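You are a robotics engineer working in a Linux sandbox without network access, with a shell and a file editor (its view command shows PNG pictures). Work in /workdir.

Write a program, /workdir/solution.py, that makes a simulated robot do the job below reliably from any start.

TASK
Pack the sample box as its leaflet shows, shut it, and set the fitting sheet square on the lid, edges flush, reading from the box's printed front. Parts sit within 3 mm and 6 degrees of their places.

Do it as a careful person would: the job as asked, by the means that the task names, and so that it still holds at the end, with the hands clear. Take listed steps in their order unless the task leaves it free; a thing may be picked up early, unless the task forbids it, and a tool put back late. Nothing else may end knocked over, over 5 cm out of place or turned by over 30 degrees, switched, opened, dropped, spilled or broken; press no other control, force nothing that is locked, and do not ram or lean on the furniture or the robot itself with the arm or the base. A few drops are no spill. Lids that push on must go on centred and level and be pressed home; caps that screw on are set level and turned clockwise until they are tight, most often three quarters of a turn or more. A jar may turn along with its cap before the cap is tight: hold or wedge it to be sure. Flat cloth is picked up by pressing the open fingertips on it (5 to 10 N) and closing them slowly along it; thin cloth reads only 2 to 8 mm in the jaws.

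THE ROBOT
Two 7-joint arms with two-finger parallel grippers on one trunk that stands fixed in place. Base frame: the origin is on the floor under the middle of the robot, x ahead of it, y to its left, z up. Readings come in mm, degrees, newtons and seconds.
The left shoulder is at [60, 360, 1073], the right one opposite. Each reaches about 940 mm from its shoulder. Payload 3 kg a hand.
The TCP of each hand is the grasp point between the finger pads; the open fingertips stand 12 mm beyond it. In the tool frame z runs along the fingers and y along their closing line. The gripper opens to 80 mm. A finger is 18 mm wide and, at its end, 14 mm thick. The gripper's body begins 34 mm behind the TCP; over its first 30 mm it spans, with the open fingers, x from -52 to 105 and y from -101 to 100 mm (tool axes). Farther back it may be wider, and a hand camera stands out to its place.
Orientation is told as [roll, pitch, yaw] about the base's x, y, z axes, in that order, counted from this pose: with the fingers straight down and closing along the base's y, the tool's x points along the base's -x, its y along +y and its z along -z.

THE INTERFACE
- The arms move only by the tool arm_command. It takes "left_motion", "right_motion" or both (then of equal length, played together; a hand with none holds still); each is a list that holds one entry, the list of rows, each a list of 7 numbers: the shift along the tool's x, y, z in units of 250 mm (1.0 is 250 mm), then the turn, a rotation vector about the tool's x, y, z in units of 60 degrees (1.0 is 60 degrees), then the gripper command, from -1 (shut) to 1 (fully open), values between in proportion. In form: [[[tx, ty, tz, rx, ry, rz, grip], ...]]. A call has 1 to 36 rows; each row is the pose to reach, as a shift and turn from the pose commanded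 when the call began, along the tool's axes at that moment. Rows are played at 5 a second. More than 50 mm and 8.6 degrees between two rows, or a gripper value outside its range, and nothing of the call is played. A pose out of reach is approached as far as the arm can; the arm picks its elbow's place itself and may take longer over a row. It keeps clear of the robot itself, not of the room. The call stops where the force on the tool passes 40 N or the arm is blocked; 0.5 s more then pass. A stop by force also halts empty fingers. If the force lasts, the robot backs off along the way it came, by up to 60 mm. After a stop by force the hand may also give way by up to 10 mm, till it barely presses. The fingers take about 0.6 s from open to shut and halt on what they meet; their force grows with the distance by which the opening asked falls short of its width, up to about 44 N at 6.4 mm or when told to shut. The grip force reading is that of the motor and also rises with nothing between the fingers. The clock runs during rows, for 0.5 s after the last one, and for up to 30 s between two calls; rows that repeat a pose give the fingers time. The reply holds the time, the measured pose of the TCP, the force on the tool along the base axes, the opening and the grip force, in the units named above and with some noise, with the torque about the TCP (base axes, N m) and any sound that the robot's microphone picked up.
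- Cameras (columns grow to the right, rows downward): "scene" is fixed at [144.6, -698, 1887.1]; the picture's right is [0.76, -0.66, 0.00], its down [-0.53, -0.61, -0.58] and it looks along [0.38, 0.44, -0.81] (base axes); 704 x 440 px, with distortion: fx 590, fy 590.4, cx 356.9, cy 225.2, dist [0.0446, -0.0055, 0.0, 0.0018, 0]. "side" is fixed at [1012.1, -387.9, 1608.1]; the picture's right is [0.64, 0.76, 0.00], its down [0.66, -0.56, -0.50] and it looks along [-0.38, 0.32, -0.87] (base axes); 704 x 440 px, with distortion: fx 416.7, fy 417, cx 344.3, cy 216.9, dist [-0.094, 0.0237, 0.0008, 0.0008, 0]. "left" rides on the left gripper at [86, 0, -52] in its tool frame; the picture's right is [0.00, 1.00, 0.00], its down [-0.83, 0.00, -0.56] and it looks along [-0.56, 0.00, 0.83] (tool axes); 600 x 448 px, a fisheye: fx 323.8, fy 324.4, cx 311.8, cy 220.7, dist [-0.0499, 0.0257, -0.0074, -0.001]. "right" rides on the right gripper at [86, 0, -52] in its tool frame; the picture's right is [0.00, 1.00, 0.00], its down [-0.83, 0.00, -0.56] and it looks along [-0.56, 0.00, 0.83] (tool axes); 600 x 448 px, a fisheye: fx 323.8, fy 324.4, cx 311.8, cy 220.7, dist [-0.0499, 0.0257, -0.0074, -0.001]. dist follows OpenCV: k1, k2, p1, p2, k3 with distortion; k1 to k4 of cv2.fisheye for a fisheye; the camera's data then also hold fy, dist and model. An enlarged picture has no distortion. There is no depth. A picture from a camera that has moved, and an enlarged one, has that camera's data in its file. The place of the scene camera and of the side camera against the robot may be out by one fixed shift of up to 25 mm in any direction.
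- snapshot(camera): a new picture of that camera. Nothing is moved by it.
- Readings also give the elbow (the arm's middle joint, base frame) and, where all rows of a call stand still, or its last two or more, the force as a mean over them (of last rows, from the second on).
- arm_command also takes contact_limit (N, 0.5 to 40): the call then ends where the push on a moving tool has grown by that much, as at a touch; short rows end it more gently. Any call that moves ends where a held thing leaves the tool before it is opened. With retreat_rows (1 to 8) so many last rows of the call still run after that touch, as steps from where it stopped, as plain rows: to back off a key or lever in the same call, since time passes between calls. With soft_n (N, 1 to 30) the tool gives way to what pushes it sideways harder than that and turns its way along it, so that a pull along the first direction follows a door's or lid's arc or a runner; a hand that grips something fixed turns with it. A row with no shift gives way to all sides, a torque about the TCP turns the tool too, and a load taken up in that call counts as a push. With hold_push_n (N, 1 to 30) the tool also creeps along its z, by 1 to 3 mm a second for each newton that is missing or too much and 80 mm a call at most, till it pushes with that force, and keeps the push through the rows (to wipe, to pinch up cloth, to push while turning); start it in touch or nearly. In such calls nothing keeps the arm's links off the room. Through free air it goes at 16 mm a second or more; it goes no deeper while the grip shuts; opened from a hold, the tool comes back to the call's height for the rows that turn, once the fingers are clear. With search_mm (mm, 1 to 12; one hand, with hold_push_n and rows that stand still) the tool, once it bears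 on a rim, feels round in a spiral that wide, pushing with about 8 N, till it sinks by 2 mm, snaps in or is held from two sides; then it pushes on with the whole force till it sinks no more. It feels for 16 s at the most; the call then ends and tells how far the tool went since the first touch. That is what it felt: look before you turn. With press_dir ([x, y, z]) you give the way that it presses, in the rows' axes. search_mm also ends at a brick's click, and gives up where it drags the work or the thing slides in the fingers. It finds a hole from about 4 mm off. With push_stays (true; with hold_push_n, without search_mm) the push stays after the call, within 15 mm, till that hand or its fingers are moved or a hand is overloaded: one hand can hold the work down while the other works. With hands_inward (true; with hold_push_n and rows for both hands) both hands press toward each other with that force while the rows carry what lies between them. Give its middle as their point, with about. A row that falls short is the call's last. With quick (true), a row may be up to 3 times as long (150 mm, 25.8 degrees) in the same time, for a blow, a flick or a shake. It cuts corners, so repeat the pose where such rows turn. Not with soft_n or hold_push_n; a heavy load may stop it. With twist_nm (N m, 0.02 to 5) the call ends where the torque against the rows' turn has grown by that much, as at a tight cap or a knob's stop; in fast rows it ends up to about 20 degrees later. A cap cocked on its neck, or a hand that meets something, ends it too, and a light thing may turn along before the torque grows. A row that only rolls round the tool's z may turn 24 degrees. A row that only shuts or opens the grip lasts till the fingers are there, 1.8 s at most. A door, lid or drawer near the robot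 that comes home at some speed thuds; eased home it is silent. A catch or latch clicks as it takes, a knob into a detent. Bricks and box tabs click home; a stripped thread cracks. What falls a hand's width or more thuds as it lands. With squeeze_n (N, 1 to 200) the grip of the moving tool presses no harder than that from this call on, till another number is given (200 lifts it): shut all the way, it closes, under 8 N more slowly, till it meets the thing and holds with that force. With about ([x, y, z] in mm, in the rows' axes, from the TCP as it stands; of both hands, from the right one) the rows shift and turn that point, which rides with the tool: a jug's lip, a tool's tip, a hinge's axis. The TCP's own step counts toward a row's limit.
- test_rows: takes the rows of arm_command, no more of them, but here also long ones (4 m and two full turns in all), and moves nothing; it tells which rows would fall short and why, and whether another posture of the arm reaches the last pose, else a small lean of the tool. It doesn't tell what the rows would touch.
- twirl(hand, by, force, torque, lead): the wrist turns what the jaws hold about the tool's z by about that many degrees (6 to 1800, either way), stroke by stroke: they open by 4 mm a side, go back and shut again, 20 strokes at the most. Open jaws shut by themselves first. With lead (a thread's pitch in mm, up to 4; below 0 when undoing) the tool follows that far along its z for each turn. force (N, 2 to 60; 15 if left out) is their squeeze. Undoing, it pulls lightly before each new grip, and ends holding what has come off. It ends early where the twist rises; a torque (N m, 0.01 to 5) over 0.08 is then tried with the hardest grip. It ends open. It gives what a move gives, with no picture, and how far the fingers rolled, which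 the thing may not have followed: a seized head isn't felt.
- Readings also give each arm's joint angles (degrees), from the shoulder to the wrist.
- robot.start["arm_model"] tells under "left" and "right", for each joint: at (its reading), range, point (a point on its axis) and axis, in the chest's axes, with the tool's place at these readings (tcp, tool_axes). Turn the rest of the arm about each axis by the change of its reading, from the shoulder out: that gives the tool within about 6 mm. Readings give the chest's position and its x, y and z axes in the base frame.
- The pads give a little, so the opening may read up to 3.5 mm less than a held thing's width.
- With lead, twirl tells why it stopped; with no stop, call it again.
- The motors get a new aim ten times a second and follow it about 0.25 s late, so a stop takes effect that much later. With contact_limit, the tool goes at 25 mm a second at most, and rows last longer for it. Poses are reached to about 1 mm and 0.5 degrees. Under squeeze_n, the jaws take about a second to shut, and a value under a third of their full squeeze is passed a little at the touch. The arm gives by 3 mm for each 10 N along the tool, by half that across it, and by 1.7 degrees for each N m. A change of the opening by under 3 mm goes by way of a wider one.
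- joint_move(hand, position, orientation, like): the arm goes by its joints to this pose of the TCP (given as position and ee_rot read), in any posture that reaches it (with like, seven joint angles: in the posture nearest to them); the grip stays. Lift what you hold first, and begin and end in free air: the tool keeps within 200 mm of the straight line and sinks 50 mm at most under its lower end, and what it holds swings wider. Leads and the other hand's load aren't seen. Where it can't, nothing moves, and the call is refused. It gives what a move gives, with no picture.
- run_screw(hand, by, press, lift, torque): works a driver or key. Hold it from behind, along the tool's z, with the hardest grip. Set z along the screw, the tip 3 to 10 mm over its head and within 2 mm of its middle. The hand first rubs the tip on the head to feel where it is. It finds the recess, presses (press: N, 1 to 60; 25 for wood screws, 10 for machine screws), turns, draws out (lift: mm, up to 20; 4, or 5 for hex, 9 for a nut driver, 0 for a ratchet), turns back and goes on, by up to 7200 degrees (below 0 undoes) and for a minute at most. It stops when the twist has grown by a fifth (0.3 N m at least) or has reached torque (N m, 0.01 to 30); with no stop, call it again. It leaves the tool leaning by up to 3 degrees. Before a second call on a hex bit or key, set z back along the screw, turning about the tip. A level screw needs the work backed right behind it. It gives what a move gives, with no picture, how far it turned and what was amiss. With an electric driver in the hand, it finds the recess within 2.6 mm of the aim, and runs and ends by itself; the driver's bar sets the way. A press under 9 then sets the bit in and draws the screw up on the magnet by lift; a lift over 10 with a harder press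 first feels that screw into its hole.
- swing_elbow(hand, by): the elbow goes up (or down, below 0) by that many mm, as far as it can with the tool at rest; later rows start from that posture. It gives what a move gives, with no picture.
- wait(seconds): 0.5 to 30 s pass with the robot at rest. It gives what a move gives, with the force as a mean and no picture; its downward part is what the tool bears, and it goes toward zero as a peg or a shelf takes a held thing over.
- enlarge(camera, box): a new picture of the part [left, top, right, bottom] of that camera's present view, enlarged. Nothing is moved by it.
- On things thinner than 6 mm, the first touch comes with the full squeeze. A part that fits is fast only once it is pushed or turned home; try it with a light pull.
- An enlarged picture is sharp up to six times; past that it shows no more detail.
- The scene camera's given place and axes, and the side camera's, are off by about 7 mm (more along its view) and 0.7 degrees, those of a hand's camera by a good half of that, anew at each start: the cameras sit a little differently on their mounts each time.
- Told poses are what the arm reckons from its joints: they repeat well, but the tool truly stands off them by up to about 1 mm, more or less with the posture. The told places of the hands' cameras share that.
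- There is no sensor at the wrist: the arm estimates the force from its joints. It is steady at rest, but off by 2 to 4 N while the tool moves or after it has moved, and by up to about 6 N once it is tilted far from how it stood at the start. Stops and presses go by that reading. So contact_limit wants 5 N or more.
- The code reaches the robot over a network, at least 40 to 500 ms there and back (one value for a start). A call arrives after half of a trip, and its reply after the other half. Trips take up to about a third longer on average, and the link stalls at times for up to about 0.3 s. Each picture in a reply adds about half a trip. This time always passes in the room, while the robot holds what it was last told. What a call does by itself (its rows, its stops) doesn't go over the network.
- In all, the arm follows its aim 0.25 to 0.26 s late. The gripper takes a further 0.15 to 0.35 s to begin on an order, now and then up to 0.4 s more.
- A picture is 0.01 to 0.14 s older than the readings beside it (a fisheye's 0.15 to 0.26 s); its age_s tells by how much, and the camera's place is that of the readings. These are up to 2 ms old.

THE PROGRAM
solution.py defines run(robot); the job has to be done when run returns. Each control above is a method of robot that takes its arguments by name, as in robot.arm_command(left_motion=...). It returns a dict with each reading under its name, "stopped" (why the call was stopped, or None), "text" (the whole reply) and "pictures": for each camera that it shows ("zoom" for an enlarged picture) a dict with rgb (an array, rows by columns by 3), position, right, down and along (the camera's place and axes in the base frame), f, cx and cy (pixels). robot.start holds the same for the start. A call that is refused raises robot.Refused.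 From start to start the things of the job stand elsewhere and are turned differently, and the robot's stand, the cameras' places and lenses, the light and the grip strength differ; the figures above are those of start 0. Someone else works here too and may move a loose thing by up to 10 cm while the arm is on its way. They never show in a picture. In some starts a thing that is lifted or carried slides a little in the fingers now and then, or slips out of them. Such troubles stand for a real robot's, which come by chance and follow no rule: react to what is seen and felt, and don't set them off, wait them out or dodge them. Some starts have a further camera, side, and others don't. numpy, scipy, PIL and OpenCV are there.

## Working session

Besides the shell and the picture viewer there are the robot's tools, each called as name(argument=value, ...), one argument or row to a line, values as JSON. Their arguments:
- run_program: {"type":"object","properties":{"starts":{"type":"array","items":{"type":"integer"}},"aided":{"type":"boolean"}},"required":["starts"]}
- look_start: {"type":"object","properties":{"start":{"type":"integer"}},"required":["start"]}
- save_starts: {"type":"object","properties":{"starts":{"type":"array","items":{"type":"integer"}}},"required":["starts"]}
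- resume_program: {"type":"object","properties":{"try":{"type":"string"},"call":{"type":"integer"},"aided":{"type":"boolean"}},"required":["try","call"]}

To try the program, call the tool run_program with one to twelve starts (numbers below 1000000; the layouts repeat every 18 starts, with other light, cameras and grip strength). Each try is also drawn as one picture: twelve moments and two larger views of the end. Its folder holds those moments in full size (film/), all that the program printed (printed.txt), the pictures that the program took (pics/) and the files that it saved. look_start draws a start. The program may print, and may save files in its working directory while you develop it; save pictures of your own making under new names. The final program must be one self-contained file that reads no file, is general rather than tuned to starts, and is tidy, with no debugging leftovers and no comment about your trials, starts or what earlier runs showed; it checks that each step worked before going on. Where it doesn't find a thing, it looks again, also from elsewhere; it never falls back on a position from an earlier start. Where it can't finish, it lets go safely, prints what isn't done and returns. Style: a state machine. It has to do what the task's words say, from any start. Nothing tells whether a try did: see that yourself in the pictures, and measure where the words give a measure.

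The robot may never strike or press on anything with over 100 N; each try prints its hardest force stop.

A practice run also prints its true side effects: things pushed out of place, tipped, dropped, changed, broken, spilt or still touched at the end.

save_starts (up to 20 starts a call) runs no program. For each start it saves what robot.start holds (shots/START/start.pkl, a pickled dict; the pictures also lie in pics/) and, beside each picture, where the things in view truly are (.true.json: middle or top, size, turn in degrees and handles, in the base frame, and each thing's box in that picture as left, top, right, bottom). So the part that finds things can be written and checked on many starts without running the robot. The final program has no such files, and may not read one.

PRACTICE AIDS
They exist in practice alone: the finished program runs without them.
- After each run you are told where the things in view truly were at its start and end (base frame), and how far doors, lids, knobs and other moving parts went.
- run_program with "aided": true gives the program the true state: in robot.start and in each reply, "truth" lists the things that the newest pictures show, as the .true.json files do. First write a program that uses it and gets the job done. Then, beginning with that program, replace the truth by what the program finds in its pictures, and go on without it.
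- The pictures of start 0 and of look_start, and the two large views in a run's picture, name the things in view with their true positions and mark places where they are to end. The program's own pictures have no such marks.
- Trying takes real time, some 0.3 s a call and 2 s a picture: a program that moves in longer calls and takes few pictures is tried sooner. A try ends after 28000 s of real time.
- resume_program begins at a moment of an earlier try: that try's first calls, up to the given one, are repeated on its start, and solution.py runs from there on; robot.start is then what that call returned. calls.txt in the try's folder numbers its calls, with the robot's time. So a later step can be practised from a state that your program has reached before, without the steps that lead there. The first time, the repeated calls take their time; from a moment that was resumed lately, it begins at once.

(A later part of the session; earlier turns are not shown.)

```bash
cd /workdir && ls && wc -l src/* && cat mk.sh && cat src/10_base.py src/20_things.py
```

```text
__pycache__
build.py
exp
mk.sh
pics
runs
shots
solution.py
src
start0
tools
  270 src/10_base.py
  231 src/20_things.py
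  233 src/30_vision.py
  249 src/40_scene.py
  186 src/50_plan.py
  483 src/60_job.py
 1652 total
cd /workdir
python3 - "$@" <<'P'
import sys,glob
parts=[open(f).read().strip('\n') for f in sorted(glob.glob('src/*.py'))]
open('build.py','w').write('\n\n\n'.join(parts)+'\n')
parts+=[open(f'exp/{n}.py').read().strip('\n') for n in sys.argv[1:]]
open('solution.py','w').write('\n\n\n'.join(parts)+'\n')
P
python3 -m py_compile solution.py
"""Pack the sample box as its leaflet shows, shut it and square the fitting sheet on its lid.

Lengths are in mm and angles in degrees. Poses are 4 x 4 matrices. The box's frame lies on the
table under the middle of the box, with x toward the hinge and y to the left of someone who faces
the printed front.
"""
from collections import Counter
from dataclasses import dataclass
from functools import lru_cache
from itertools import product

import cv2
import numpy as np
from scipy import ndimage
from scipy.linalg import block_diag
from scipy.spatial.transform import Rotation

HANDS = ("right", "left")


class Trouble(Exception):
    """A step that cannot be finished."""


# ---------------------------------------------------------------- geometry

def shift(x=0.0, y=0.0, z=0.0):
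    pose = np.eye(4)
    pose[:3, 3] = x, y, z
    return pose


def turn(x=0.0, y=0.0, z=0.0):
    """The rotation with this rotation vector."""
    pose = np.eye(4)
    pose[:3, :3] = Rotation.from_rotvec([x, y, z], degrees=True).as_matrix()
    return pose


def inverse(pose):
    back = np.eye(4)
    back[:3, :3] = pose[:3, :3].T
    back[:3, 3] = -pose[:3, :3].T @ pose[:3, 3]
    return back


def place_of(pose):
    return pose[:3, 3]


def turn_of(pose):
    only = pose.copy()
    only[:3, 3] = 0
    return only


def rotvec(pose):
    return Rotation.from_matrix(pose[:3, :3]).as_rotvec(degrees=True)


def carry(pose, points):
    return np.asarray(points, float) @ pose[:3, :3].T + pose[:3, 3]


def nudge(step):
    """The small motion with these three shifts and three turns."""
    return shift(*step[:3]) @ turn(*step[3:6])


def gap(a, b):
    """The distance and the angle between two poses."""
    between = inverse(a) @ b
    return np.linalg.norm(place_of(between)), np.linalg.norm(rotvec(between))


def heading(pose):
    return np.degrees(np.arctan2(pose[1, 0], pose[0, 0]))


def tilt(pose):
    return np.degrees(np.arccos(np.clip(pose[2, 2], -1, 1)))


def levelled(pose):
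    return shift(*place_of(pose)) @ turn(z=heading(pose))


def wrap(angle, period=360.0):
    return (angle + period / 2) % period - period / 2


def unit(vectors):
    return vectors / np.maximum(np.linalg.norm(vectors, axis=-1, keepdims=True), 1e-9)


def sin(angle):
    return np.sin(np.radians(angle))


def cos(angle):
    return np.cos(np.radians(angle))


def cuboid(pose, x, y, z):
    """A cuboid, as its middle's pose and its half sizes, from its spans in the given frame."""
    spans = np.array([x, y, z], float)
    return pose @ shift(*spans.mean(1)), np.abs(spans[:, 1] - spans[:, 0]) / 2


def screened(eye, points, cuboids):
    """Which points have one of the cuboids between them and the eye."""
    rays = points.reshape(-1, 3) - eye
    ways, hidden = unit(rays), np.zeros(len(rays), bool)
    for pose, half in cuboids:
        toward = place_of(pose) - eye
        tangent = toward @ toward - half @ half
        near = ways @ toward > (np.sqrt(tangent) if tangent > 0 else -np.inf)
        start, way = -toward @ pose[:3, :3], rays[near] @ pose[:3, :3] + 1e-9
        low, high = (-half - start) / way, (half - start) / way
        enter, leave = np.minimum(low, high).max(1), np.maximum(low, high).min(1)
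        hidden[near] |= (enter < leave) & (enter < 1) & (leave > 0)
    return hidden.reshape(points.shape[:-1])


# ---------------------------------------------------------------- the arms

FINGERS_DOWN = np.diag([-1.0, 1.0, -1.0, 1.0])
TIP = 12.0
FULL_OPENING = 80.0
WRIST_BACK, WRIST_ASIDE = 207.0, 88.0
LONGEST_REACH = 706.0
ROWS_A_CALL = 36


def tool_pose(place, yaw=0.0, pitch=0.0, roll=0.0):
    """The tool pointing down, pitched about its closing line, rolled, and yawed."""
    return shift(*place) @ turn(z=yaw) @ turn(x=roll) @ turn(y=pitch) @ FINGERS_DOWN


def yaw_and_lean(pose):
    """Splits the tool's turn into a yaw and the lean that is left in the yawed frame."""
    whole = turn_of(pose) @ FINGERS_DOWN
    _, _, z, w = Rotation.from_matrix(whole[:3, :3]).as_quat()
    yaw = np.degrees(2 * np.arctan2(z, w))
    return yaw, rotvec(turn(z=-yaw) @ whole)


class Arm:
    """One arm: its readings, its reach and its moves."""

    def __init__(self, robot, name):
        self.robot, self.name = robot, name
        self.side = 1 if name == "left" else -1
        self.read(robot.start)
        self.jaws = self.opening
        self.shoulder = np.add(robot.start["chest position"], robot.start["arm_model"][name]["point"][0])
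        self.mount = inverse(self.pose) @ camera_pose(robot.start["pictures"][name])

    def read(self, reply):
        pose = shift(*reply[self.name + "_position"])
        pose[:3, :3] = Rotation.from_euler("xyz", reply[self.name + "_ee_rot"], degrees=True).as_matrix()
        self.pose = pose @ FINGERS_DOWN
        self.opening = reply[self.name + "_gripper_width"]
        self.stopped = reply.get("stopped")

    def picture(self):
        picture = self.robot.snapshot(camera=self.name)["pictures"][self.name]
        self.pose = camera_pose(picture) @ inverse(self.mount)
        return View(picture, self.name, self.pose, self.opening)

    def wrist(self, pose):
        """Where the wrist's middle lies when it faces the shoulder."""
        axis = pose[:3, 2]
        hub = place_of(pose) - WRIST_BACK * axis
        inward = self.shoulder - hub
        return hub + WRIST_ASIDE * unit(inward - axis * (inward @ axis))

    def stretch(self, pose):
        return np.linalg.norm(self.wrist(pose) - self.shoulder)

    def middle_yaw(self, pose):
        """The tool's yaw at this place with the last joint in the middle of its range."""
        out = self.wrist(pose) - self.shoulder
        return np.degrees(np.arctan2(out[1], out[0])) - 45 * self.side

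    def wind(self, pose):
        """About how far the last joint stands from the middle of its range."""
        return wrap(yaw_and_lean(pose)[0] - self.middle_yaw(pose))

    def reaches(self, pose):
        return self.stretch(pose) < LONGEST_REACH and abs(self.wind(pose)) < 145

    def viewpoint(self, eye, yaw, slant):
        """The tool's pose with its camera at this place, or as near as the arm gets, looking down at this slant."""
        pose = tool_pose((0, 0, 0), yaw, tilt(self.mount) - slant)
        pose = shift(*(eye - carry(pose, place_of(self.mount)))) @ pose
        while self.stretch(pose) > LONGEST_REACH - 15:
            pose = shift(*5 * unit(self.shoulder - self.wrist(pose)) * [1, 1, 0]) @ pose
        return pose

    def line(self, start, end, step=45.0, swing=8.0):
        """Poses along a straight way; the yaw goes round the side that the last joint allows."""
        yaws = [self.middle_yaw(pose) + self.wind(pose) for pose in (start, end)]
        if abs(wrap(yaws[1] - yaws[0])) < 25:
            yaws[1] = yaws[0] + wrap(yaws[1] - yaws[0])
        leans = [yaw_and_lean(pose)[1] for pose in (start, end)]
        angle = np.hypot(yaws[1] - yaws[0], 1.3 * np.linalg.norm(leans[1] - leans[0]))
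        count = int(max(gap(start, end)[0] / step, angle / swing)) + 1

        def mix(pair, share):
            return pair[0] + (pair[1] - pair[0]) * share
        return [shift(*mix((place_of(start), place_of(end)), share)) @ turn(z=mix(yaws, share))
                @ turn(*mix(leans, share)) @ FINGERS_DOWN for share in np.arange(1, count + 1) / count]

    def way(self, stops, step=45.0, swing=8.0, dwell=0):
        """Poses through all the stops, resting at each corner for so many rows."""
        poses, last = [], self.pose
        for stop in stops:
            poses += poses[-1:] * dwell + self.line(last, stop, step, swing)
            last = stop
        return poses

    def rows(self, poses, jaws):
        back = inverse(self.pose)
        return [[*(place_of(back @ pose) / 250).tolist(), *(rotvec(back @ pose) / 60).tolist(),
                 float(np.clip(width / 40 - 1, -1, 1))] for pose, width in zip(poses, jaws)]

    def command(self, rows, **options):
        self.read(self.robot.arm_command(**{self.name + "_motion": [rows]}, **options))
        return not self.stopped

    def play(self, poses, jaws=None, **options):
        """Runs through the poses; tells whether the tool got to the last one."""
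        jaws = list(np.broadcast_to(self.jaws if jaws is None else jaws, len(poses)))
        poses, jaws = poses + poses[-1:], jaws + jaws[-1:]
        for batch in np.array_split(np.arange(len(poses)), -(-len(poses) // ROWS_A_CALL)):
            distance, angle = gap(self.pose, poses[batch[0]])
            if distance > 49.5 or angle > 8.5:
                return False
            self.jaws = jaws[batch[-1]]
            if not self.command(self.rows([poses[i] for i in batch], [jaws[i] for i in batch]), **options):
                return False
        distance, angle = gap(self.pose, poses[-1])
        return distance < 6 and angle < 3

    def move(self, *stops, jaws=None, step=45.0, swing=7.5, **options):
        return self.play(self.way(stops, step, swing, dwell=1), jaws, **options)

    def settle(self, pose, within=0.3, angle=0.15):
        """Takes up what a move has left over."""
        for _ in range(3):
            distance, off = gap(self.pose, pose)
            if distance < within and off < angle or not self.move(pose):
                return

    def grip(self, width, **options):
        self.jaws = width
        return self.command([[0.0] * 6 + [float(np.clip(width / 40 - 1, -1, 1))]] * 2, **options)

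    def can_follow(self, stops):
        """Asks the robot whether the arm can go through these poses from where it is."""
        poses = self.way(stops, 400.0, 40.0)[:ROWS_A_CALL]
        try:
            reply = self.robot.test_rows(**{self.name + "_motion": [self.rows(poses, [self.jaws] * len(poses))]})
        except self.robot.Refused:
            return False
        return "fall short" not in reply["text"]

    def rest(self, seconds=0.5):
        self.read(self.robot.wait(seconds=seconds))
# ---------------------------------------------------------------- the things

TABLE = 730.0
BOX_DEPTH, BOX_WIDTH, BOX_HEIGHT, WALL = 152.0, 214.0, 58.0, 3.0
FOAM_TOP, POCKET_FLOOR, POCKET_PLAY, SEAT = 34.0, 25.0, 1.0, 24.3
LID_THICKNESS, LID_LIP = 2.5, 20.0
LID_TOP = BOX_HEIGHT + LID_THICKNESS
LID_OPEN, LID_RAISED, LID_AJAR = 150.0, 73.0, 22.0
SHEET_LENGTH, SHEET_WIDTH, SHEET_THICKNESS = 210.0, 148.0, 1.0
REST_SIZE = 145.0, 85.0, 35.0

ANY, DARKER, LIGHTER = np.zeros(3), -unit(np.ones(3)), unit(np.ones(3))
LESS_OLIVE = unit(np.array([-0.7, -1.0, 0.2]))


def edge(points, along, across, tint=ANY):
    """Edge samples: a point, the edge's way, the way across it and how the colour changes that way."""
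    return np.stack(np.broadcast_arrays(points, along, across, tint), 1).astype(float)


def stroke(start, end, across, tint=ANY, spacing=3.0):
    start, end = np.array(start, float), np.array(end, float)
    length = np.linalg.norm(end - start)
    count = int(np.clip(length / spacing, 3, 24))
    inset = min(2.5, length / 5) / length
    return edge(start + np.outer(np.linspace(inset, 1 - inset, count), end - start), unit(end - start), across, tint)


def rectangle(x, y, z, half_x, half_y, tint=ANY, spacing=3.0):
    corners = np.array([[1, -1, 0], [1, 1, 0], [-1, 1, 0], [-1, -1, 0]])
    points = corners * [half_x, half_y, 0] + [x, y, z]
    return np.concatenate([stroke(points[i - 1], points[i], (corners[i - 1] + corners[i]) / 2, tint, spacing)
                           for i in range(4)])


def circle(x, y, z, radius, count, tint=ANY):
    angles = np.arange(count) * 360.0 / count
    out = np.stack([cos(angles), sin(angles), 0 * angles], 1)
    return edge(out * radius + [x, y, z], np.cross([0, 0, 1], out), out, tint)


def facing(edges, eye):
    """How far the upright face under each sample is turned to the eye, as a cosine."""
    return (unit(eye - edges[:, 0]) * edges[:, 2]).sum(1)


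def cuboid_edges(half, eye):
    """The outline and the creases of a cuboid; a crease beside a face seen edge-on is left out."""
    found = []
    for along in range(3):
        for signs in ((1, 1), (1, -1), (-1, 1), (-1, -1)):
            normals = np.delete(np.eye(3), along, 0) * np.array(signs)[:, None]
            middle, reach = normals.sum(0) * half, np.eye(3)[along] * half
            low, high = sorted(normals @ unit(eye - middle))
            if low < 0 < high or low > 0.1:
                found.append(stroke(middle - reach, middle + reach, normals.sum(0)))
    return found


def pot_edges(half, eye):
    """A pot's lid and, below it, the body, which is a little narrower and bevelled at its foot."""
    lid, foot = circle(0, 0, half[2], half[0], 40), circle(0, 0, 3.0 - half[2], half[0] - 0.55, 24)
    return [lid, foot[facing(foot, eye) > 0.15]]


def rail_edges(half, eye):
    """The rail's flat top, the chamfers that lead up to it, and its foot."""
    x, y, z = half
    found = [rectangle(0, 0, z, x - 5.1, y)]
    for side in (1, -1):
        if side * eye[0] > 0:
            found.append(stroke((side * x, 2 - y, z - 2.5), (side * x, y - 2, z - 2.5), (side, 0, 0), spacing=2.0))
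        if side * unit(eye)[1] > 0.25:
            found.append(stroke((5 - x, side * y, -z), (x - 5, side * y, -z), (0, side, 0), spacing=8.0))
    return found


def patch(x, y, half_x, half_y):
    return (np.abs(x) <= half_x) & (np.abs(y) <= half_y)


@dataclass(frozen=True)
class Part:
    """A part to pack. Its frame lies in its middle, with x along it and z up.

    depth is how far the fingertips reach down its sides on the way into the box, squeeze how hard they hold.
    """
    name: str
    shape: str
    colour: str
    size: tuple
    pocket: tuple
    depth: float
    squeeze: float
    cap: float = 0.0
    holes: tuple = ()
    bore: float = 0.0

    @property
    def half(self):
        return np.array(self.size) / 2

    @property
    def round(self):
        return self.shape == "pot"

    def seat(self, above=0.0):
        """Its place in the box's frame."""
        return shift(*self.pocket, SEAT + self.half[2] + above) @ turn(z=90)

    def outline(self, eye):
        x, y, z = self.half
        found = {"pot": pot_edges, "rail": rail_edges}.get(self.shape, cuboid_edges)(self.half, eye)
        if eye[2] > z:
            found += [circle(*hole, z, self.bore / 2, 8, LIGHTER) for hole in self.holes]
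            found += [stroke((end, -y, z), (end, y, z), (end, 0, 0)) for end in (self.cap - x, x - self.cap) if self.cap]
        return np.concatenate(found)

    def pattern(self, x, y):
        """For each of its colours, where that shows from above and where it must not."""
        half_x, half_y, _ = self.half
        beyond = np.hypot(x, y) - half_x if self.round else np.maximum(np.abs(x) - half_x, np.abs(y) - half_y)
        body, around = beyond < -0.5, (beyond > 2) & (beyond < 9)
        if not self.cap:
            return {self.colour: (body, around)}
        middle = body & (np.abs(x) < half_x - self.cap)
        return {self.colour: (body & ~middle, middle | around), "steel": (middle, around)}

    def painted(self):
        """Points on its top that have its own colour."""
        x, y, z = self.half
        top = plane(np.eye(4), (-x, x), (-y, y), z, 1.5)
        return top[self.pattern(top[..., 0], top[..., 1])[self.colour][0]]


def show_block(name, colour, size, pocket, depth):
    length, width, _ = size
    holes = tuple((0.22 * length * x, 0.33 * width * y) for x in (1, -1) for y in (1, -1))
    return Part(name, "block", colour, size, pocket, depth, 200, 0.14 * length, holes, 0.1 * width)


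PARTS = (
    Part("rail", "rail", "steel", (140, 20, 20), (46, 0), 8, 200, holes=((-44.8, 0), (0, 0), (44.8, 0)), bore=5.6),
    show_block("small block", "green", (38, 26, 20), (0, -72), 11),
    show_block("medium block", "blue", (50, 34, 23), (0, -13), 11),
    show_block("large block", "red", (62, 44, 26), (0, 58), 8),
    Part("white pot", "pot", "white", (26, 26, 26), (-47, -62), 13, 25),
    Part("orange pack", "pack", "orange", (50, 28, 24), (-49, 0), 12, 25),
    Part("yellow pot", "pot", "yellow", (32, 32, 28), (-47, 62), 13, 25),
)


def lid_frame(angle):
    """The lid's frame in the box's: x runs from the hinge to the free edge, z out of the inner face."""
    return shift(BOX_DEPTH / 2, 0, BOX_HEIGHT) @ turn(y=angle - 180)


def lid_cuboids(box, angle):
    lid, across = box @ lid_frame(angle), (-BOX_WIDTH / 2, BOX_WIDTH / 2)
    return [cuboid(lid, (0, BOX_DEPTH), across, (-LID_THICKNESS, 0)),
            cuboid(lid, (BOX_DEPTH - 7, BOX_DEPTH - 3), np.multiply(across, 0.95), (0, LID_LIP))]


def lid_outline(eye):
    """The lid's free edges, in its own frame."""
    x, y = BOX_DEPTH, BOX_WIDTH / 2
    near = 0.0 if eye[2] > 0 else -LID_THICKNESS
    far = -LID_THICKNESS - near
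    found = []
    for start, end, out in (((0, y), (x, y), (0, 1)), ((0, -y), (x, -y), (0, -1)), ((x, -y), (x, y), (1, 0))):
        z = far if (eye[:2] - start) @ out > 0 else near
        found.append(stroke((*start, z), (*end, z), (*out, 0), LIGHTER))
    return np.concatenate(found)


def shut_box_outline(eye):
    """The edges where the shut lid ends against the white walls or the bench."""
    top, seam = (rectangle(0, 0, z, BOX_DEPTH / 2, BOX_WIDTH / 2, LIGHTER) for z in (LID_TOP, BOX_HEIGHT))
    return np.concatenate([top[facing(top, eye) <= 0], seam[facing(seam, eye) > 0]])


def sheet_outline(_):
    return rectangle(0, 0, 0, SHEET_LENGTH / 2, SHEET_WIDTH / 2, DARKER)


def plain_pattern(colour, half_x, half_y):
    def pattern(x, y):
        return {colour: (patch(x, y, half_x, half_y), patch(x, y, half_x + 14, half_y + 14) & ~patch(x, y, half_x + 3, half_y + 3))}
    return pattern


def box_cuboids(box, shrink=0.0):
    """The four walls and the foam."""
    x, y, up = BOX_DEPTH / 2 - shrink, BOX_WIDTH / 2 - shrink, (0, BOX_HEIGHT - shrink)
    wall = WALL - 2 * shrink
    return [cuboid(box, (-x, x), (-y, y), (0, FOAM_TOP - shrink))] + [
        solid for side in (1, -1) for solid in (cuboid(box, (side * x, side * (x - wall)), (-y, y), up),
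                                                cuboid(box, (-x, x), (side * y, side * (y - wall)), up))]


def box_outline(eye, empty):
    """The clear edges of the open box, given the parts whose pockets are empty."""
    x, y, found = BOX_DEPTH / 2, BOX_WIDTH / 2, []
    for part in empty:
        along, across, _ = part.half + POCKET_PLAY
        top, floor = (circle(*part.pocket, z, across, 24, LESS_OLIVE) if part.round else
                      rectangle(*part.pocket, z, across, along, LESS_OLIVE, 4.5) for z in (FOAM_TOP, POCKET_FLOOR))
        found += [top[facing(top, eye) > 0.02], floor[facing(floor, eye) < -0.02]]
    foam = rectangle(0, 0, FOAM_TOP, x - WALL, y - WALL, LIGHTER)
    inner = rectangle(0, 0, BOX_HEIGHT, x - WALL, y - WALL, LIGHTER)
    outer = rectangle(0, 0, BOX_HEIGHT, x, y, DARKER)
    return np.concatenate(found + [foam[facing(foam, eye) < -0.05], inner[facing(inner, eye) > 0.03],
                                   outer[facing(outer, eye) < -0.03]])


def box_pattern(x, y):
    pockets = np.any([patch(x - part.pocket[0], y - part.pocket[1], *part.half[1::-1]) for part in PARTS], 0)
    inside, whole = (patch(x, y, BOX_DEPTH / 2 + more, BOX_WIDTH / 2 + more) for more in (-WALL, 15))
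    return {"black": (inside & ~pockets, pockets | whole & ~inside)}


def finger_cuboids(tool, opening):
    steps = ((9, 0, 14, -8, TIP), (10, 5, 20, -15, -5), (11, 10, 27, -38, -15))
    return [cuboid(tool, (-x, x), (side * (opening / 2 + inner), side * (opening / 2 + outer)), (back, front))
            for x, inner, outer, back, front in steps for side in (1, -1)]


def palm_cuboids(tool):
    """The gripper's body and the block on its back."""
    return [cuboid(tool, (-20, 20), (-94, 94), (-42, -34)), cuboid(tool, (-22, 22), (-101, 101), (-110, -41)),
            cuboid(tool, (-52, -22), (-18, 18), (-74, -37))]
```

```bash
cd /workdir && cat src/30_vision.py src/40_scene.py
```

```text
# ---------------------------------------------------------------- pictures

BENCH_COLOUR = np.array([170.0, 152.0, 128.0])
COLOURS = {  # hue, saturation and brightness in a picture that is balanced on the bench's colour
    "red": ((-12, 13), (0.33, 1), (70, 999)),
    "orange": ((15, 37), (0.38, 1), (190, 999)),
    "yellow": ((40, 61), (0.45, 1), (140, 999)),
    "green": ((85, 136), (0.2, 1), (70, 999)),
    "teal": ((138, 178), (0.13, 1), (40, 170)),
    "blue": ((212, 236), (0.3, 1), (70, 999)),
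    "white": ((-30, 330), (0, 0.15), (200, 999)),
    "steel": ((-30, 330), (0, 0.14), (90, 999)),
    "black": ((-30, 330), (0, 0.45), (0, 85)),
    "bench": ((24, 46), (0.16, 0.35), (95, 235)),
    "dull": ((-30, 330), (0, 0.35), (75, 200)),
}


def camera_pose(picture):
    pose = shift(*picture["position"])
    axes = np.array([picture["right"], picture["down"], picture["along"]], float).T
    pose[:3, :3] = Rotation.from_matrix(axes).as_matrix()
    return pose


class View:
    """One picture from a hand's camera, with the camera's place and the hand that was in the way."""

    def __init__(self, picture, hand, tool, opening):
        self.hand, self.tool, self.opening = hand, tool, opening
        self.told = self.pose = camera_pose(picture)
        self.mount = inverse(tool) @ self.told
        self.focus = np.array([picture["f"], picture.get("fy", picture["f"])])
        self.centre = np.array([picture["cx"], picture["cy"]])
        self.bend = picture["dist"] if picture.get("model") == "fisheye" else None
        self.rgb = cv2.GaussianBlur(np.asarray(picture["rgb"], np.float32), (0, 0), 0.6)
        self.hsv, self.shows_box = None, False
        self.blinds = [(pose, half + 2.0) for pose, half in finger_cuboids(tool, opening) + palm_cuboids(tool)]

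    @property
    def eye(self):
        return place_of(self.pose)

    @property
    def true_tool(self):
        """Where the tool stands against the things in this picture."""
        return self.pose @ inverse(self.mount)

    def lens(self, points):
        """The pixels of points given in the camera's frame."""
        aside = np.maximum(np.hypot(points[..., 0], points[..., 1]), 1e-9)
        angle = np.arctan2(aside, points[..., 2])
        if self.bend is None:
            radius = np.tan(np.minimum(angle, 1.4))
        else:
            angle = np.minimum(angle, 1.3)
            radius = angle * np.polyval([*self.bend[::-1], 1.0], angle ** 2)
        return points[..., :2] * (radius / aside)[..., None] * self.focus + self.centre

    def pixels(self, points):
        return self.lens(carry(inverse(self.pose), points))

    def framed(self, pixels, border=3):
        inside = ((pixels >= border) & (pixels < np.array(self.rgb.shape[1::-1]) - 1 - border)).all(-1)
        return inside & (np.linalg.norm((pixels - self.centre) / self.focus, axis=-1) < 0.97)

    def sees(self, points, cuboids=()):
        return self.framed(self.pixels(points)) & ~screened(self.eye, points, self.blinds + list(cuboids))

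    def sample(self, pixels, image=None):
        """Reads the picture, or a map of it, at a two-dimensional array of pixels."""
        return cv2.remap(self.rgb if image is None else image, pixels.astype(np.float32), None,
                         cv2.INTER_LINEAR, borderMode=cv2.BORDER_REPLICATE)

    def balance(self, bench):
        """Takes the light and the camera's cast out, given how the bench looks."""
        self.hsv = cv2.cvtColor((self.rgb * BENCH_COLOUR / bench).astype(np.float32), cv2.COLOR_RGB2HSV)
        self.hsv[..., 0] = (self.hsv[..., 0] + 30) % 360 - 30

    def shows(self, colour):
        low, high = np.array(COLOURS[colour]).T
        return ((self.hsv >= low) & (self.hsv <= high)).all(-1).astype(np.float32)

    def read_at(self, points, image, cuboids):
        """A map's values at those of the points that are in sight; nothing, if few are."""
        seen = points[self.sees(points, cuboids)]
        return self.sample(self.pixels(seen)[None], image)[0] if len(seen) > 0.25 * len(points) else np.zeros(1)

    def share(self, colour, points, cuboids=()):
        return self.read_at(points, self.shows(colour), cuboids).mean()

    def ink(self, points, cuboids=()):
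        """How much darker than the paper the print makes this stretch of it."""
        values = self.read_at(points, self.rgb[..., 0], cuboids) + 1.0
        return 1 - values.mean() / np.percentile(values, 80)

    def bare(self):
        """The wide, even, dull stretches of the picture: bench tops and floor."""
        smooth = cv2.GaussianBlur(self.rgb, (0, 0), 1.0)
        spread_near = cv2.morphologyEx(smooth, cv2.MORPH_GRADIENT, np.ones((3, 3))).max(-1)
        even = (self.shows("dull") + self.shows("bench") > 0) & (spread_near < 0.12 * smooth.max(-1))
        even = cv2.morphologyEx(even.astype(np.uint8), cv2.MORPH_OPEN, np.ones((5, 5)))
        _, labels, stats, _ = cv2.connectedComponentsWithStats(even, connectivity=4)
        return cv2.dilate(even * (stats[labels, cv2.CC_STAT_AREA] > 2500), np.ones((3, 3)))


def plane(frame, x_span, y_span, z, cell):
    x, y = np.meshgrid(np.arange(*x_span, cell), np.arange(*y_span, cell), indexing="ij")
    return carry(frame, np.stack([x, y, np.full_like(x, z)], -1))


def search(views, pattern, radius, frame, spans, z, yaws, cuboids=(), cell=2.5, count=4):
    """The best places and yaws of a colour pattern in a level plane, as (score, pose), best first."""
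    points = plane(frame, *spans, z, cell)
    steps = np.arange(-(radius // cell), radius // cell + 1) * cell
    x, y = np.meshgrid(steps, steps, indexing="ij")
    seen = [view.sees(points, cuboids) for view in views]
    pixels = [view.pixels(points) for view in views]
    maps = {colour: (sum(view.sample(at, view.shows(colour)) * clear for view, at, clear in zip(views, pixels, seen))
                     / np.maximum(sum(seen), 1)).astype(np.float32) for colour in pattern(x, y)}
    scores = []
    for yaw in yaws:
        turned = pattern(x * cos(yaw) + y * sin(yaw), y * cos(yaw) - x * sin(yaw))
        scores.append(np.mean([cv2.filter2D(maps[colour], -1, (wanted / wanted.sum() - banned / banned.sum()),
                                            borderType=cv2.BORDER_CONSTANT)
                               for colour, (wanted, banned) in turned.items()], 0))
    best, best_yaw = np.max(scores, 0), np.asarray(yaws)[np.argmax(scores, 0)]
    found = []
    for _ in range(count):
        at = np.unravel_index(best.argmax(), best.shape)
        found.append((best[at], shift(*points[at]) @ turn_of(frame) @ turn(z=best_yaw[at])))
        best[np.linalg.norm(points - points[at], axis=-1) < 15] = -1
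    return found


# ---------------------------------------------------------------- fitting outlines

@dataclass
class Fit:
    step: np.ndarray
    cover: np.ndarray
    samples: int = 0
    matched: int = 0
    score: float = 0.0
    surprise: float = 0.0

    @property
    def share(self):
        return self.matched / max(self.samples, 1)

    @property
    def merit(self):
        return self.score - self.surprise


def crossings(view, pixels, normals, tints, radius):
    """Where edges cross the normal through each pixel, and how clear they are, from 0 to 1."""
    steps = np.arange(-radius - 1, radius + 1.1, 0.5)
    line = pixels[:, None] + steps[:, None] * normals[:, None]
    aside = (normals[:, ::-1] * [1, -1])[:, None]
    profile = sum(view.sample(line + way * aside) for way in (-1.0, 0.0, 1.0)) / 3
    change = profile[:, 2:] - profile[:, :-2]
    rise = np.where(tints.any(1)[:, None], (change * tints[:, None]).sum(-1), np.linalg.norm(change, axis=-1))
    before, here, after = rise[:, :-2], rise[:, 1:-1], rise[:, 2:]
    peaks = np.where((here > before) & (here >= after), np.maximum(here - 3.0, 0), 0)
    places = steps[2:-2] + 0.25 * (before - after) / np.minimum(before - 2 * here + after, -1e-6)
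    best = np.argsort(-peaks, axis=1)[:, :6]
    peaks, places = np.take_along_axis(peaks, best, 1), np.take_along_axis(places, best, 1)
    return np.where(peaks > 0, places, 0), peaks / (peaks + 5.0)


def observe(view, outline, relative, step, cover, cuboids):
    """How the outline's samples move with the step, and the edges that lie within their doubt."""
    seen = relative(view, step)
    edges = outline(place_of(inverse(seen)))
    edges = edges[view.sees(carry(view.pose @ seen, edges[:, 0]), cuboids)]
    if not len(edges):
        return np.zeros((0, len(step))), np.zeros((0, 6)), np.zeros((0, 6))
    pixels, along, across = (view.lens(carry(seen, edges[:, 0] + 0.1 * way)) for way in (0, edges[:, 1], edges[:, 2]))
    normals = unit((along - pixels)[:, ::-1] * [1, -1])
    normals *= np.where(((across - pixels) * normals).sum(1) < 0, -1, 1)[:, None]
    slopes = np.stack([((view.lens(carry(relative(view, step + 0.01 * axis), edges[:, 0])) - pixels) * normals).sum(1)
                       for axis in np.eye(len(step))], 1) / 0.01
    doubt = np.sqrt(((slopes @ cover) * slopes).sum(1))
    radius = np.ceil(np.clip(3 * np.percentile(doubt, 80), 3, 60))
    return (slopes, *crossings(view, pixels, normals, edges[:, 3], radius))


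def agreement(moves, places, clear, blur):
    return (clear * np.exp(-0.5 * ((moves[..., None] - places) / blur) ** 2)).max(-1)


def pull_in(change, slopes, places, clear, back, precision, blur):
    """Draws the outline onto the edges near it while the reach of each edge shrinks."""
    for width in np.geomspace(blur, 0.6, 8):
        pull = clear * np.exp(-0.5 * (((slopes @ change)[:, None] - places) / width) ** 2)
        pull /= (pull.sum(1, keepdims=True) + 0.25) * max(width, 1.2) ** 2
        firmness = precision + slopes.T @ (slopes * pull.sum(1)[:, None])
        change = np.linalg.solve(firmness, slopes.T @ (pull * places).sum(1) + precision @ back)
    return change, firmness


def align(views, outline, relative, cover, cuboids=()):
    """Finds the step, within the doubt of this covariance, that lays an outline on the pictures' edges.

    relative(view, step) is the thing's pose in the camera's frame, outline(eye) its edges.
    """
    precision = np.linalg.inv(cover)
    fit = Fit(np.zeros(len(cover)), cover)
    for narrowing in (1.0, 0.2, 0.0):
        doubt = cover * narrowing ** 2
        slopes, places, clear = (np.concatenate(column) for column in zip(
            *(observe(view, outline, relative, fit.step, doubt, cuboids) for view in views)))
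        if len(slopes) < 12:
            return Fit(np.zeros(len(cover)), cover)
        draws = np.random.default_rng(0).standard_normal((1 + int(2500 * narrowing), len(cover)))
        draws = 1.2 * narrowing * draws @ np.linalg.cholesky(cover).T
        draws[0] = 0
        few = slice(None, None, len(slopes) // 150 + 1)
        moves = draws @ slopes[few].T
        blur = max(1.0, moves.std() / 4)
        votes = agreement(moves, places[few], clear[few], blur).sum(1)
        trials = [pull_in(draws[i], slopes, places, clear, -fit.step, precision, blur) for i in np.argsort(-votes)[:6]]
        change, firmness = max(trials, key=lambda trial: agreement(slopes @ trial[0], places, clear, 0.8).sum()
                               - 0.5 * (fit.step + trial[0]) @ precision @ (fit.step + trial[0]))
        hits = agreement(slopes @ change, places, clear, 0.8)
        step = fit.step + change
        fit = Fit(step, np.linalg.inv(firmness), len(hits), (hits > 0.25).sum(), hits.sum(), 0.5 * step @ precision @ step)
    return fit


def spread(*doubts):
    return np.diag(np.square(np.concatenate([np.ravel(doubt) for doubt in doubts])))
# ---------------------------------------------------------------- what is known of the scene

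BOX_ZONE = ((350.0, 950.0), (-400.0, 400.0))
WORK_ZONE, SHEET_ZONE = ((-240.0, 420.0), (-500.0, 420.0)), ((-320.0, 440.0), (-340.0, 560.0))
MAP_ZONE, MAP_CELL, MAP_HEIGHTS = ((-260.0, 520.0), (-600.0, 560.0)), 6.0, np.arange(42.0, 330.0, 6.0)
MOUNTS = {"right": slice(0, 6), "left": slice(6, 12)}
CORNERS = np.array([[x, y, z] for x in (-1, 1) for y in (-1, 1) for z in (-1, 1)], float)


def level_step(pose, step):
    """The pose shifted along the base's axes and yawed."""
    return shift(*step[:3]) @ shift(*place_of(pose)) @ turn(z=step[3]) @ turn_of(pose)


class Ground:
    """A map of the bench and of the most that unknown things can rise above it.

    A place is free where some camera has looked through it at bare ground.
    """

    def __init__(self, box):
        self.frame = box
        self.points = plane(box, *MAP_ZONE, 0.0, MAP_CELL)
        self.heights = np.full(self.points.shape[:2], MAP_HEIGHTS[-1])
        self.bench = np.zeros(self.heights.shape, bool)
        local = carry(inverse(box), self.points)
        self.heights[patch(local[..., 0] - 70, local[..., 1], 155, BOX_WIDTH / 2 + 15)] = 0
        self.distances = None

    def carve(self, view, low_things):
        bare = view.bare()
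        for pose, half in low_things:
            corners = view.pixels(carry(pose, CORNERS * (half + 4)))
            cv2.fillConvexPoly(bare, cv2.convexHull(corners.astype(np.int32)), 1)
        for height in MAP_HEIGHTS:
            doubted = np.flatnonzero(self.heights > height)
            points = self.points.reshape(-1, 3)[doubted] + [0, 0, height]
            pixels = view.pixels(points)
            hit = view.framed(pixels)
            hit[hit] = bare[tuple(pixels[hit, ::-1].astype(int).T)] > 0
            hit[hit] = ~screened(view.eye, points[hit], view.blinds)
            self.heights.flat[doubted[hit]] = height if height > MAP_HEIGHTS[0] else 0
        self.bench |= view.sees(self.points) & (view.sample(view.pixels(self.points), view.shows("bench") * bare) > 0.5)
        self.distances = None

    def cells(self, points):
        local = (carry(inverse(self.frame), points) - [MAP_ZONE[0][0], MAP_ZONE[1][0], 0]) / MAP_CELL
        top = np.array([*self.heights.shape, MAP_HEIGHTS[-1] / MAP_CELL + 10]) - 1
        return tuple(np.moveaxis(np.clip(np.rint(local), 0, top).astype(int), -1, 0))

    def distance(self, points):
        if self.distances is None:
            levels = np.arange(MAP_HEIGHTS[-1] / MAP_CELL + 10) * MAP_CELL
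            heights = ndimage.grey_closing(ndimage.grey_opening(self.heights, 3), 9)
            self.distances = ndimage.distance_transform_edt(levels >= heights[..., None], MAP_CELL) - MAP_CELL / 2
        return self.distances[self.cells(points)]

    def on_bench(self, points):
        return self.bench[self.cells(points)[:2]].all()


class Scene:
    """The things of the job, as the hands' cameras have seen them.

    The box and the errors of both cameras' mounts are estimated together, from every picture
    that shows the box.
    """

    def __init__(self):
        self.state = np.zeros(16)
        self.cover = spread([3.5] * 3, [0.5] * 3, [3.5] * 3, [0.5] * 3, [6, 6, 0.5, 3])
        self.bench = {}
        self.ground = None
        self.lid = LID_OPEN
        self.loose, self.packed = {}, {}
        self.sheet = self.rest = None

    @property
    def box(self):
        return shift(*self.state[12:15]) @ turn(z=self.state[15])

    @property
    def sheet_place(self):
        """Where the sheet's face belongs: on the lid, with its heading toward the hinge."""
        return self.box @ shift(z=LID_TOP + SHEET_THICKNESS) @ turn(z=-90)

    def part_cuboids(self, but=()):
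        poses = {**self.loose, **{part: self.box @ pose for part, pose in self.packed.items()}}
        return [(pose, part.half) for part, pose in poses.items() if part not in but]

    def sheet_cuboids(self):
        """The sheet, and the rest that it lay on."""
        x, y = SHEET_LENGTH / 2, SHEET_WIDTH / 2
        sheet = [] if self.sheet is None else [cuboid(self.sheet, (-x, x), (-y, y), (-SHEET_THICKNESS, 0))]
        return sheet + ([] if self.rest is None else [(self.rest, np.array(REST_SIZE) / 2 + [4, 8, 0])])

    def screens(self, but=()):
        """What may hide a part from a camera."""
        return box_cuboids(self.box, 0.7) + lid_cuboids(self.box, self.lid) + self.part_cuboids(but) + self.sheet_cuboids()

    def map_ground(self, view):
        self.ground.carve(view, [cuboid(self.box, (-BOX_DEPTH / 2, BOX_DEPTH / 2), (-BOX_WIDTH / 2, BOX_WIDTH / 2), (0, BOX_HEIGHT))]
                          + self.part_cuboids() + self.sheet_cuboids())

    # The box and its lid

    def take_in(self, view):
        """Places a new picture and balances its colours; tells whether it shows the box."""
        view.mount = view.mount @ nudge(self.state[MOUNTS[view.hand]])
        view.pose = view.tool @ view.mount
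        view.balance(self.bench.get(view.hand, np.median(view.rgb, (0, 1))))
        there = self.ground is not None and self.follow_box(view)
        if not there and not self.find_box(view):
            return False
        points = plane(self.box, (-100, 250), (-300, 170), 0.0, 8.0)
        points = points[view.sees(points, box_cuboids(self.box, -8) + self.screens())]
        if len(points) > 400:
            self.bench[view.hand] = np.median(view.sample(view.pixels(points)[None])[0], 0)
            view.balance(self.bench[view.hand])
        return True

    def follow_box(self, view):
        """Lays the box's edges on the picture, allowing for a push that it may have had."""
        def camera(step):
            return view.told @ nudge((self.state + step[:16])[MOUNTS[view.hand]]) @ nudge(step[16:])

        def relative(_, step):
            state = self.state + step[:16]
            return inverse(camera(step)) @ shift(*state[12:15]) @ turn(z=state[15])

        def outline(eye):
            return box_outline(eye, [part for part in PARTS if part not in self.packed]) if self.lid else shut_box_outline(eye)

        def fit_within(drift):
            cover = block_diag(self.cover + spread([0] * 12, drift, drift, 0, drift / 2), spread([0.4] * 3, [0.06] * 3))
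            return align([view], outline, relative, cover, self.screens()[1:] if self.lid else self.sheet_cuboids())

        still, pushed = fit_within(0.15), fit_within(4.0)
        fit = pushed if pushed.merit > still.merit + 5 else still
        if fit.matched < 50 or fit.share < 0.7:
            return False
        view.pose = camera(fit.step)
        self.state, self.cover = self.state + fit.step[:16], fit.cover[:16, :16]
        view.mount = inverse(view.tool) @ view.told @ nudge(self.state[MOUNTS[view.hand]])
        return True

    def find_box(self, view):
        before = self.state, self.cover
        pattern, z = (box_pattern, FOAM_TOP) if self.lid else (plain_pattern("teal", BOX_DEPTH / 2, BOX_WIDTH / 2), LID_TOP)
        for score, pose in search([view], pattern, 160, shift(z=TABLE), BOX_ZONE, z, range(-60, 61, 4), cell=4.0):
            self.state = np.r_[self.state[:12], pose[:2, 3], TABLE, heading(pose)]
            self.cover = block_diag(self.cover[:12, :12], spread([6, 6, 0.5, 3]))
            if score > 0.3 and self.follow_box(view):
                self.ground = self.ground or Ground(self.box)
                return True
            self.state, self.cover = before
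        return False

    def lid_angle(self, view):
        """The angle at which the lid covers the most of its colour in the picture, refined on its edges, or None."""
        face = plane(np.eye(4), (2, BOX_DEPTH), (2 - BOX_WIDTH / 2, BOX_WIDTH / 2), -LID_THICKNESS / 2, 4.0).reshape(-1, 3)
        teal = 2 * view.shows("teal") - 1

        def covered(angle):
            lid = self.box @ lid_frame(angle)
            points = carry(lid, face)
            rays = view.eye - points
            areas = 16.0 * view.sees(points) * np.abs(rays @ lid[:3, 2]) / np.linalg.norm(rays, axis=1) ** 3
            return view.sample(view.pixels(points)[None], teal)[0] @ areas

        guess = max(np.arange(0.0, LID_OPEN + 1, 2.0), key=covered)
        fit = align([view], lid_outline, lambda _, step: inverse(view.pose) @ self.box @ lid_frame(guess + step[0]), spread(1.5))
        return guess + fit.step[0] if covered(guess) > 0.025 else None

    # The parts

    def fit_part(self, part, pose, views, doubt=2.5):
        """The part's pose on the bench near this one, or None where the pictures do not bear it out."""
        screens = self.screens([part])
        fit = align(views, part.outline, lambda view, step: inverse(view.pose) @ level_step(pose, step),
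                    spread(doubt, doubt, 0.4, 0.01 if part.round else 60 * doubt / part.size[0] + 1), screens)
        pose = level_step(pose, fit.step)
        coloured = max(view.share(part.colour, carry(pose, part.painted()), screens) for view in views)
        return pose if fit.matched > 20 and fit.share > 0.55 and coloured > 0.4 else None

    def find_part(self, part, views):
        yaws = [0] if part.round else np.arange(0, 180, 300 / part.size[0] + 2)
        screens = box_cuboids(self.box) + lid_cuboids(self.box, self.lid)
        for score, top in search(views, part.pattern, part.half[0] + 16, self.box, WORK_ZONE, part.size[2], yaws, screens):
            pose = self.fit_part(part, top @ shift(z=-part.half[2]), views) if score > 0.25 else None
            if pose is not None:
                self.loose[part] = pose
                return True
        return False

    def review(self, view):
        """Checks on the loose parts that lie in plain view; one that has gone is looked for, or else forgotten."""
        for part, pose in list(self.loose.items()):
            top = carry(pose, part.painted())
            if np.linalg.norm(place_of(pose) - view.eye) < 330 and view.sees(top, self.screens([part])).mean() > 0.7:
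                self.loose[part] = self.fit_part(part, pose, [view])
                if self.loose[part] is None:
                    del self.loose[part]
                    self.find_part(part, [view])

    def fit_held(self, part, hold, view):
        """The part's pose in the tool, which may have slid along the pads, or None."""
        def relative(_, step):
            return inverse(view.mount) @ nudge(step) @ hold

        steady, slid = (align([view], part.outline, relative, cover, box_cuboids(self.box, 0.7))
                        for cover in (spread(1.0, 0.3, 0.3, 0.3, 0.6, 0.3), spread(4.0, 0.3, 2.5, 0.3, 5.0, 0.3)))
        fit = slid if slid.score > 1.1 * steady.score else steady
        return nudge(fit.step) @ hold if fit.matched > 20 and fit.share > 0.5 else None

    def fit_in_box(self, part, view):
        """The pose of a part that was let go in its pocket, or None, and whether it lies flat on the floor of it."""
        seat = self.box @ part.seat()
        yaw = 0.01 if part.round else 1.0

        def relative(_, step):
            return inverse(view.pose) @ seat @ nudge(step)

        flat, free = (align([view], part.outline, relative, cover, self.screens([part]))
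                      for cover in (spread(0.8, 0.8, 0.2, 0.2, 0.2, yaw), spread(2.5, 2.5, 4.0, 6.0, 6.0, 2 * yaw)))
        seated = flat.share > 0.5 and flat.score > 0.8 * free.score and np.abs(flat.step[:2]).max() < 2.2
        fit = flat if seated else free
        return seat @ nudge(fit.step) if fit.share > 0.5 else None, seated

    # The sheet

    def fit_sheet(self, pose, views, doubt):
        screens = lid_cuboids(self.box, self.lid) + box_cuboids(self.box, 0.7)
        fit = align(views, sheet_outline, lambda view, step: inverse(view.pose) @ level_step(pose, step),
                    spread(doubt, doubt, 0.4, doubt / 2), screens)
        return level_step(pose, fit.step) if fit.matched > 40 and fit.share > 0.7 else None

    def find_sheet(self, views, height):
        """Finds the sheet lying level at this height, with y toward its heading, which is its darkest margin."""
        screens = lid_cuboids(self.box, self.lid) + box_cuboids(self.box, 0.7)
        for score, pose in search(views, plain_pattern("white", SHEET_LENGTH / 2, SHEET_WIDTH / 2), 152, self.box,
                                  SHEET_ZONE, height, range(0, 180, 4), screens, cell=4.0):
            pose = self.fit_sheet(pose, views, 4.0) if score > 0.25 else None
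            if pose is not None:
                margin = plane(np.eye(4), (-95, 95), (48, 68), 0.0, 1.0).reshape(-1, 3)
                self.sheet = max((pose, pose @ turn(z=180)), key=lambda way: max(
                    view.ink(carry(way, margin), screens) for view in views))
                return True
        return False
```

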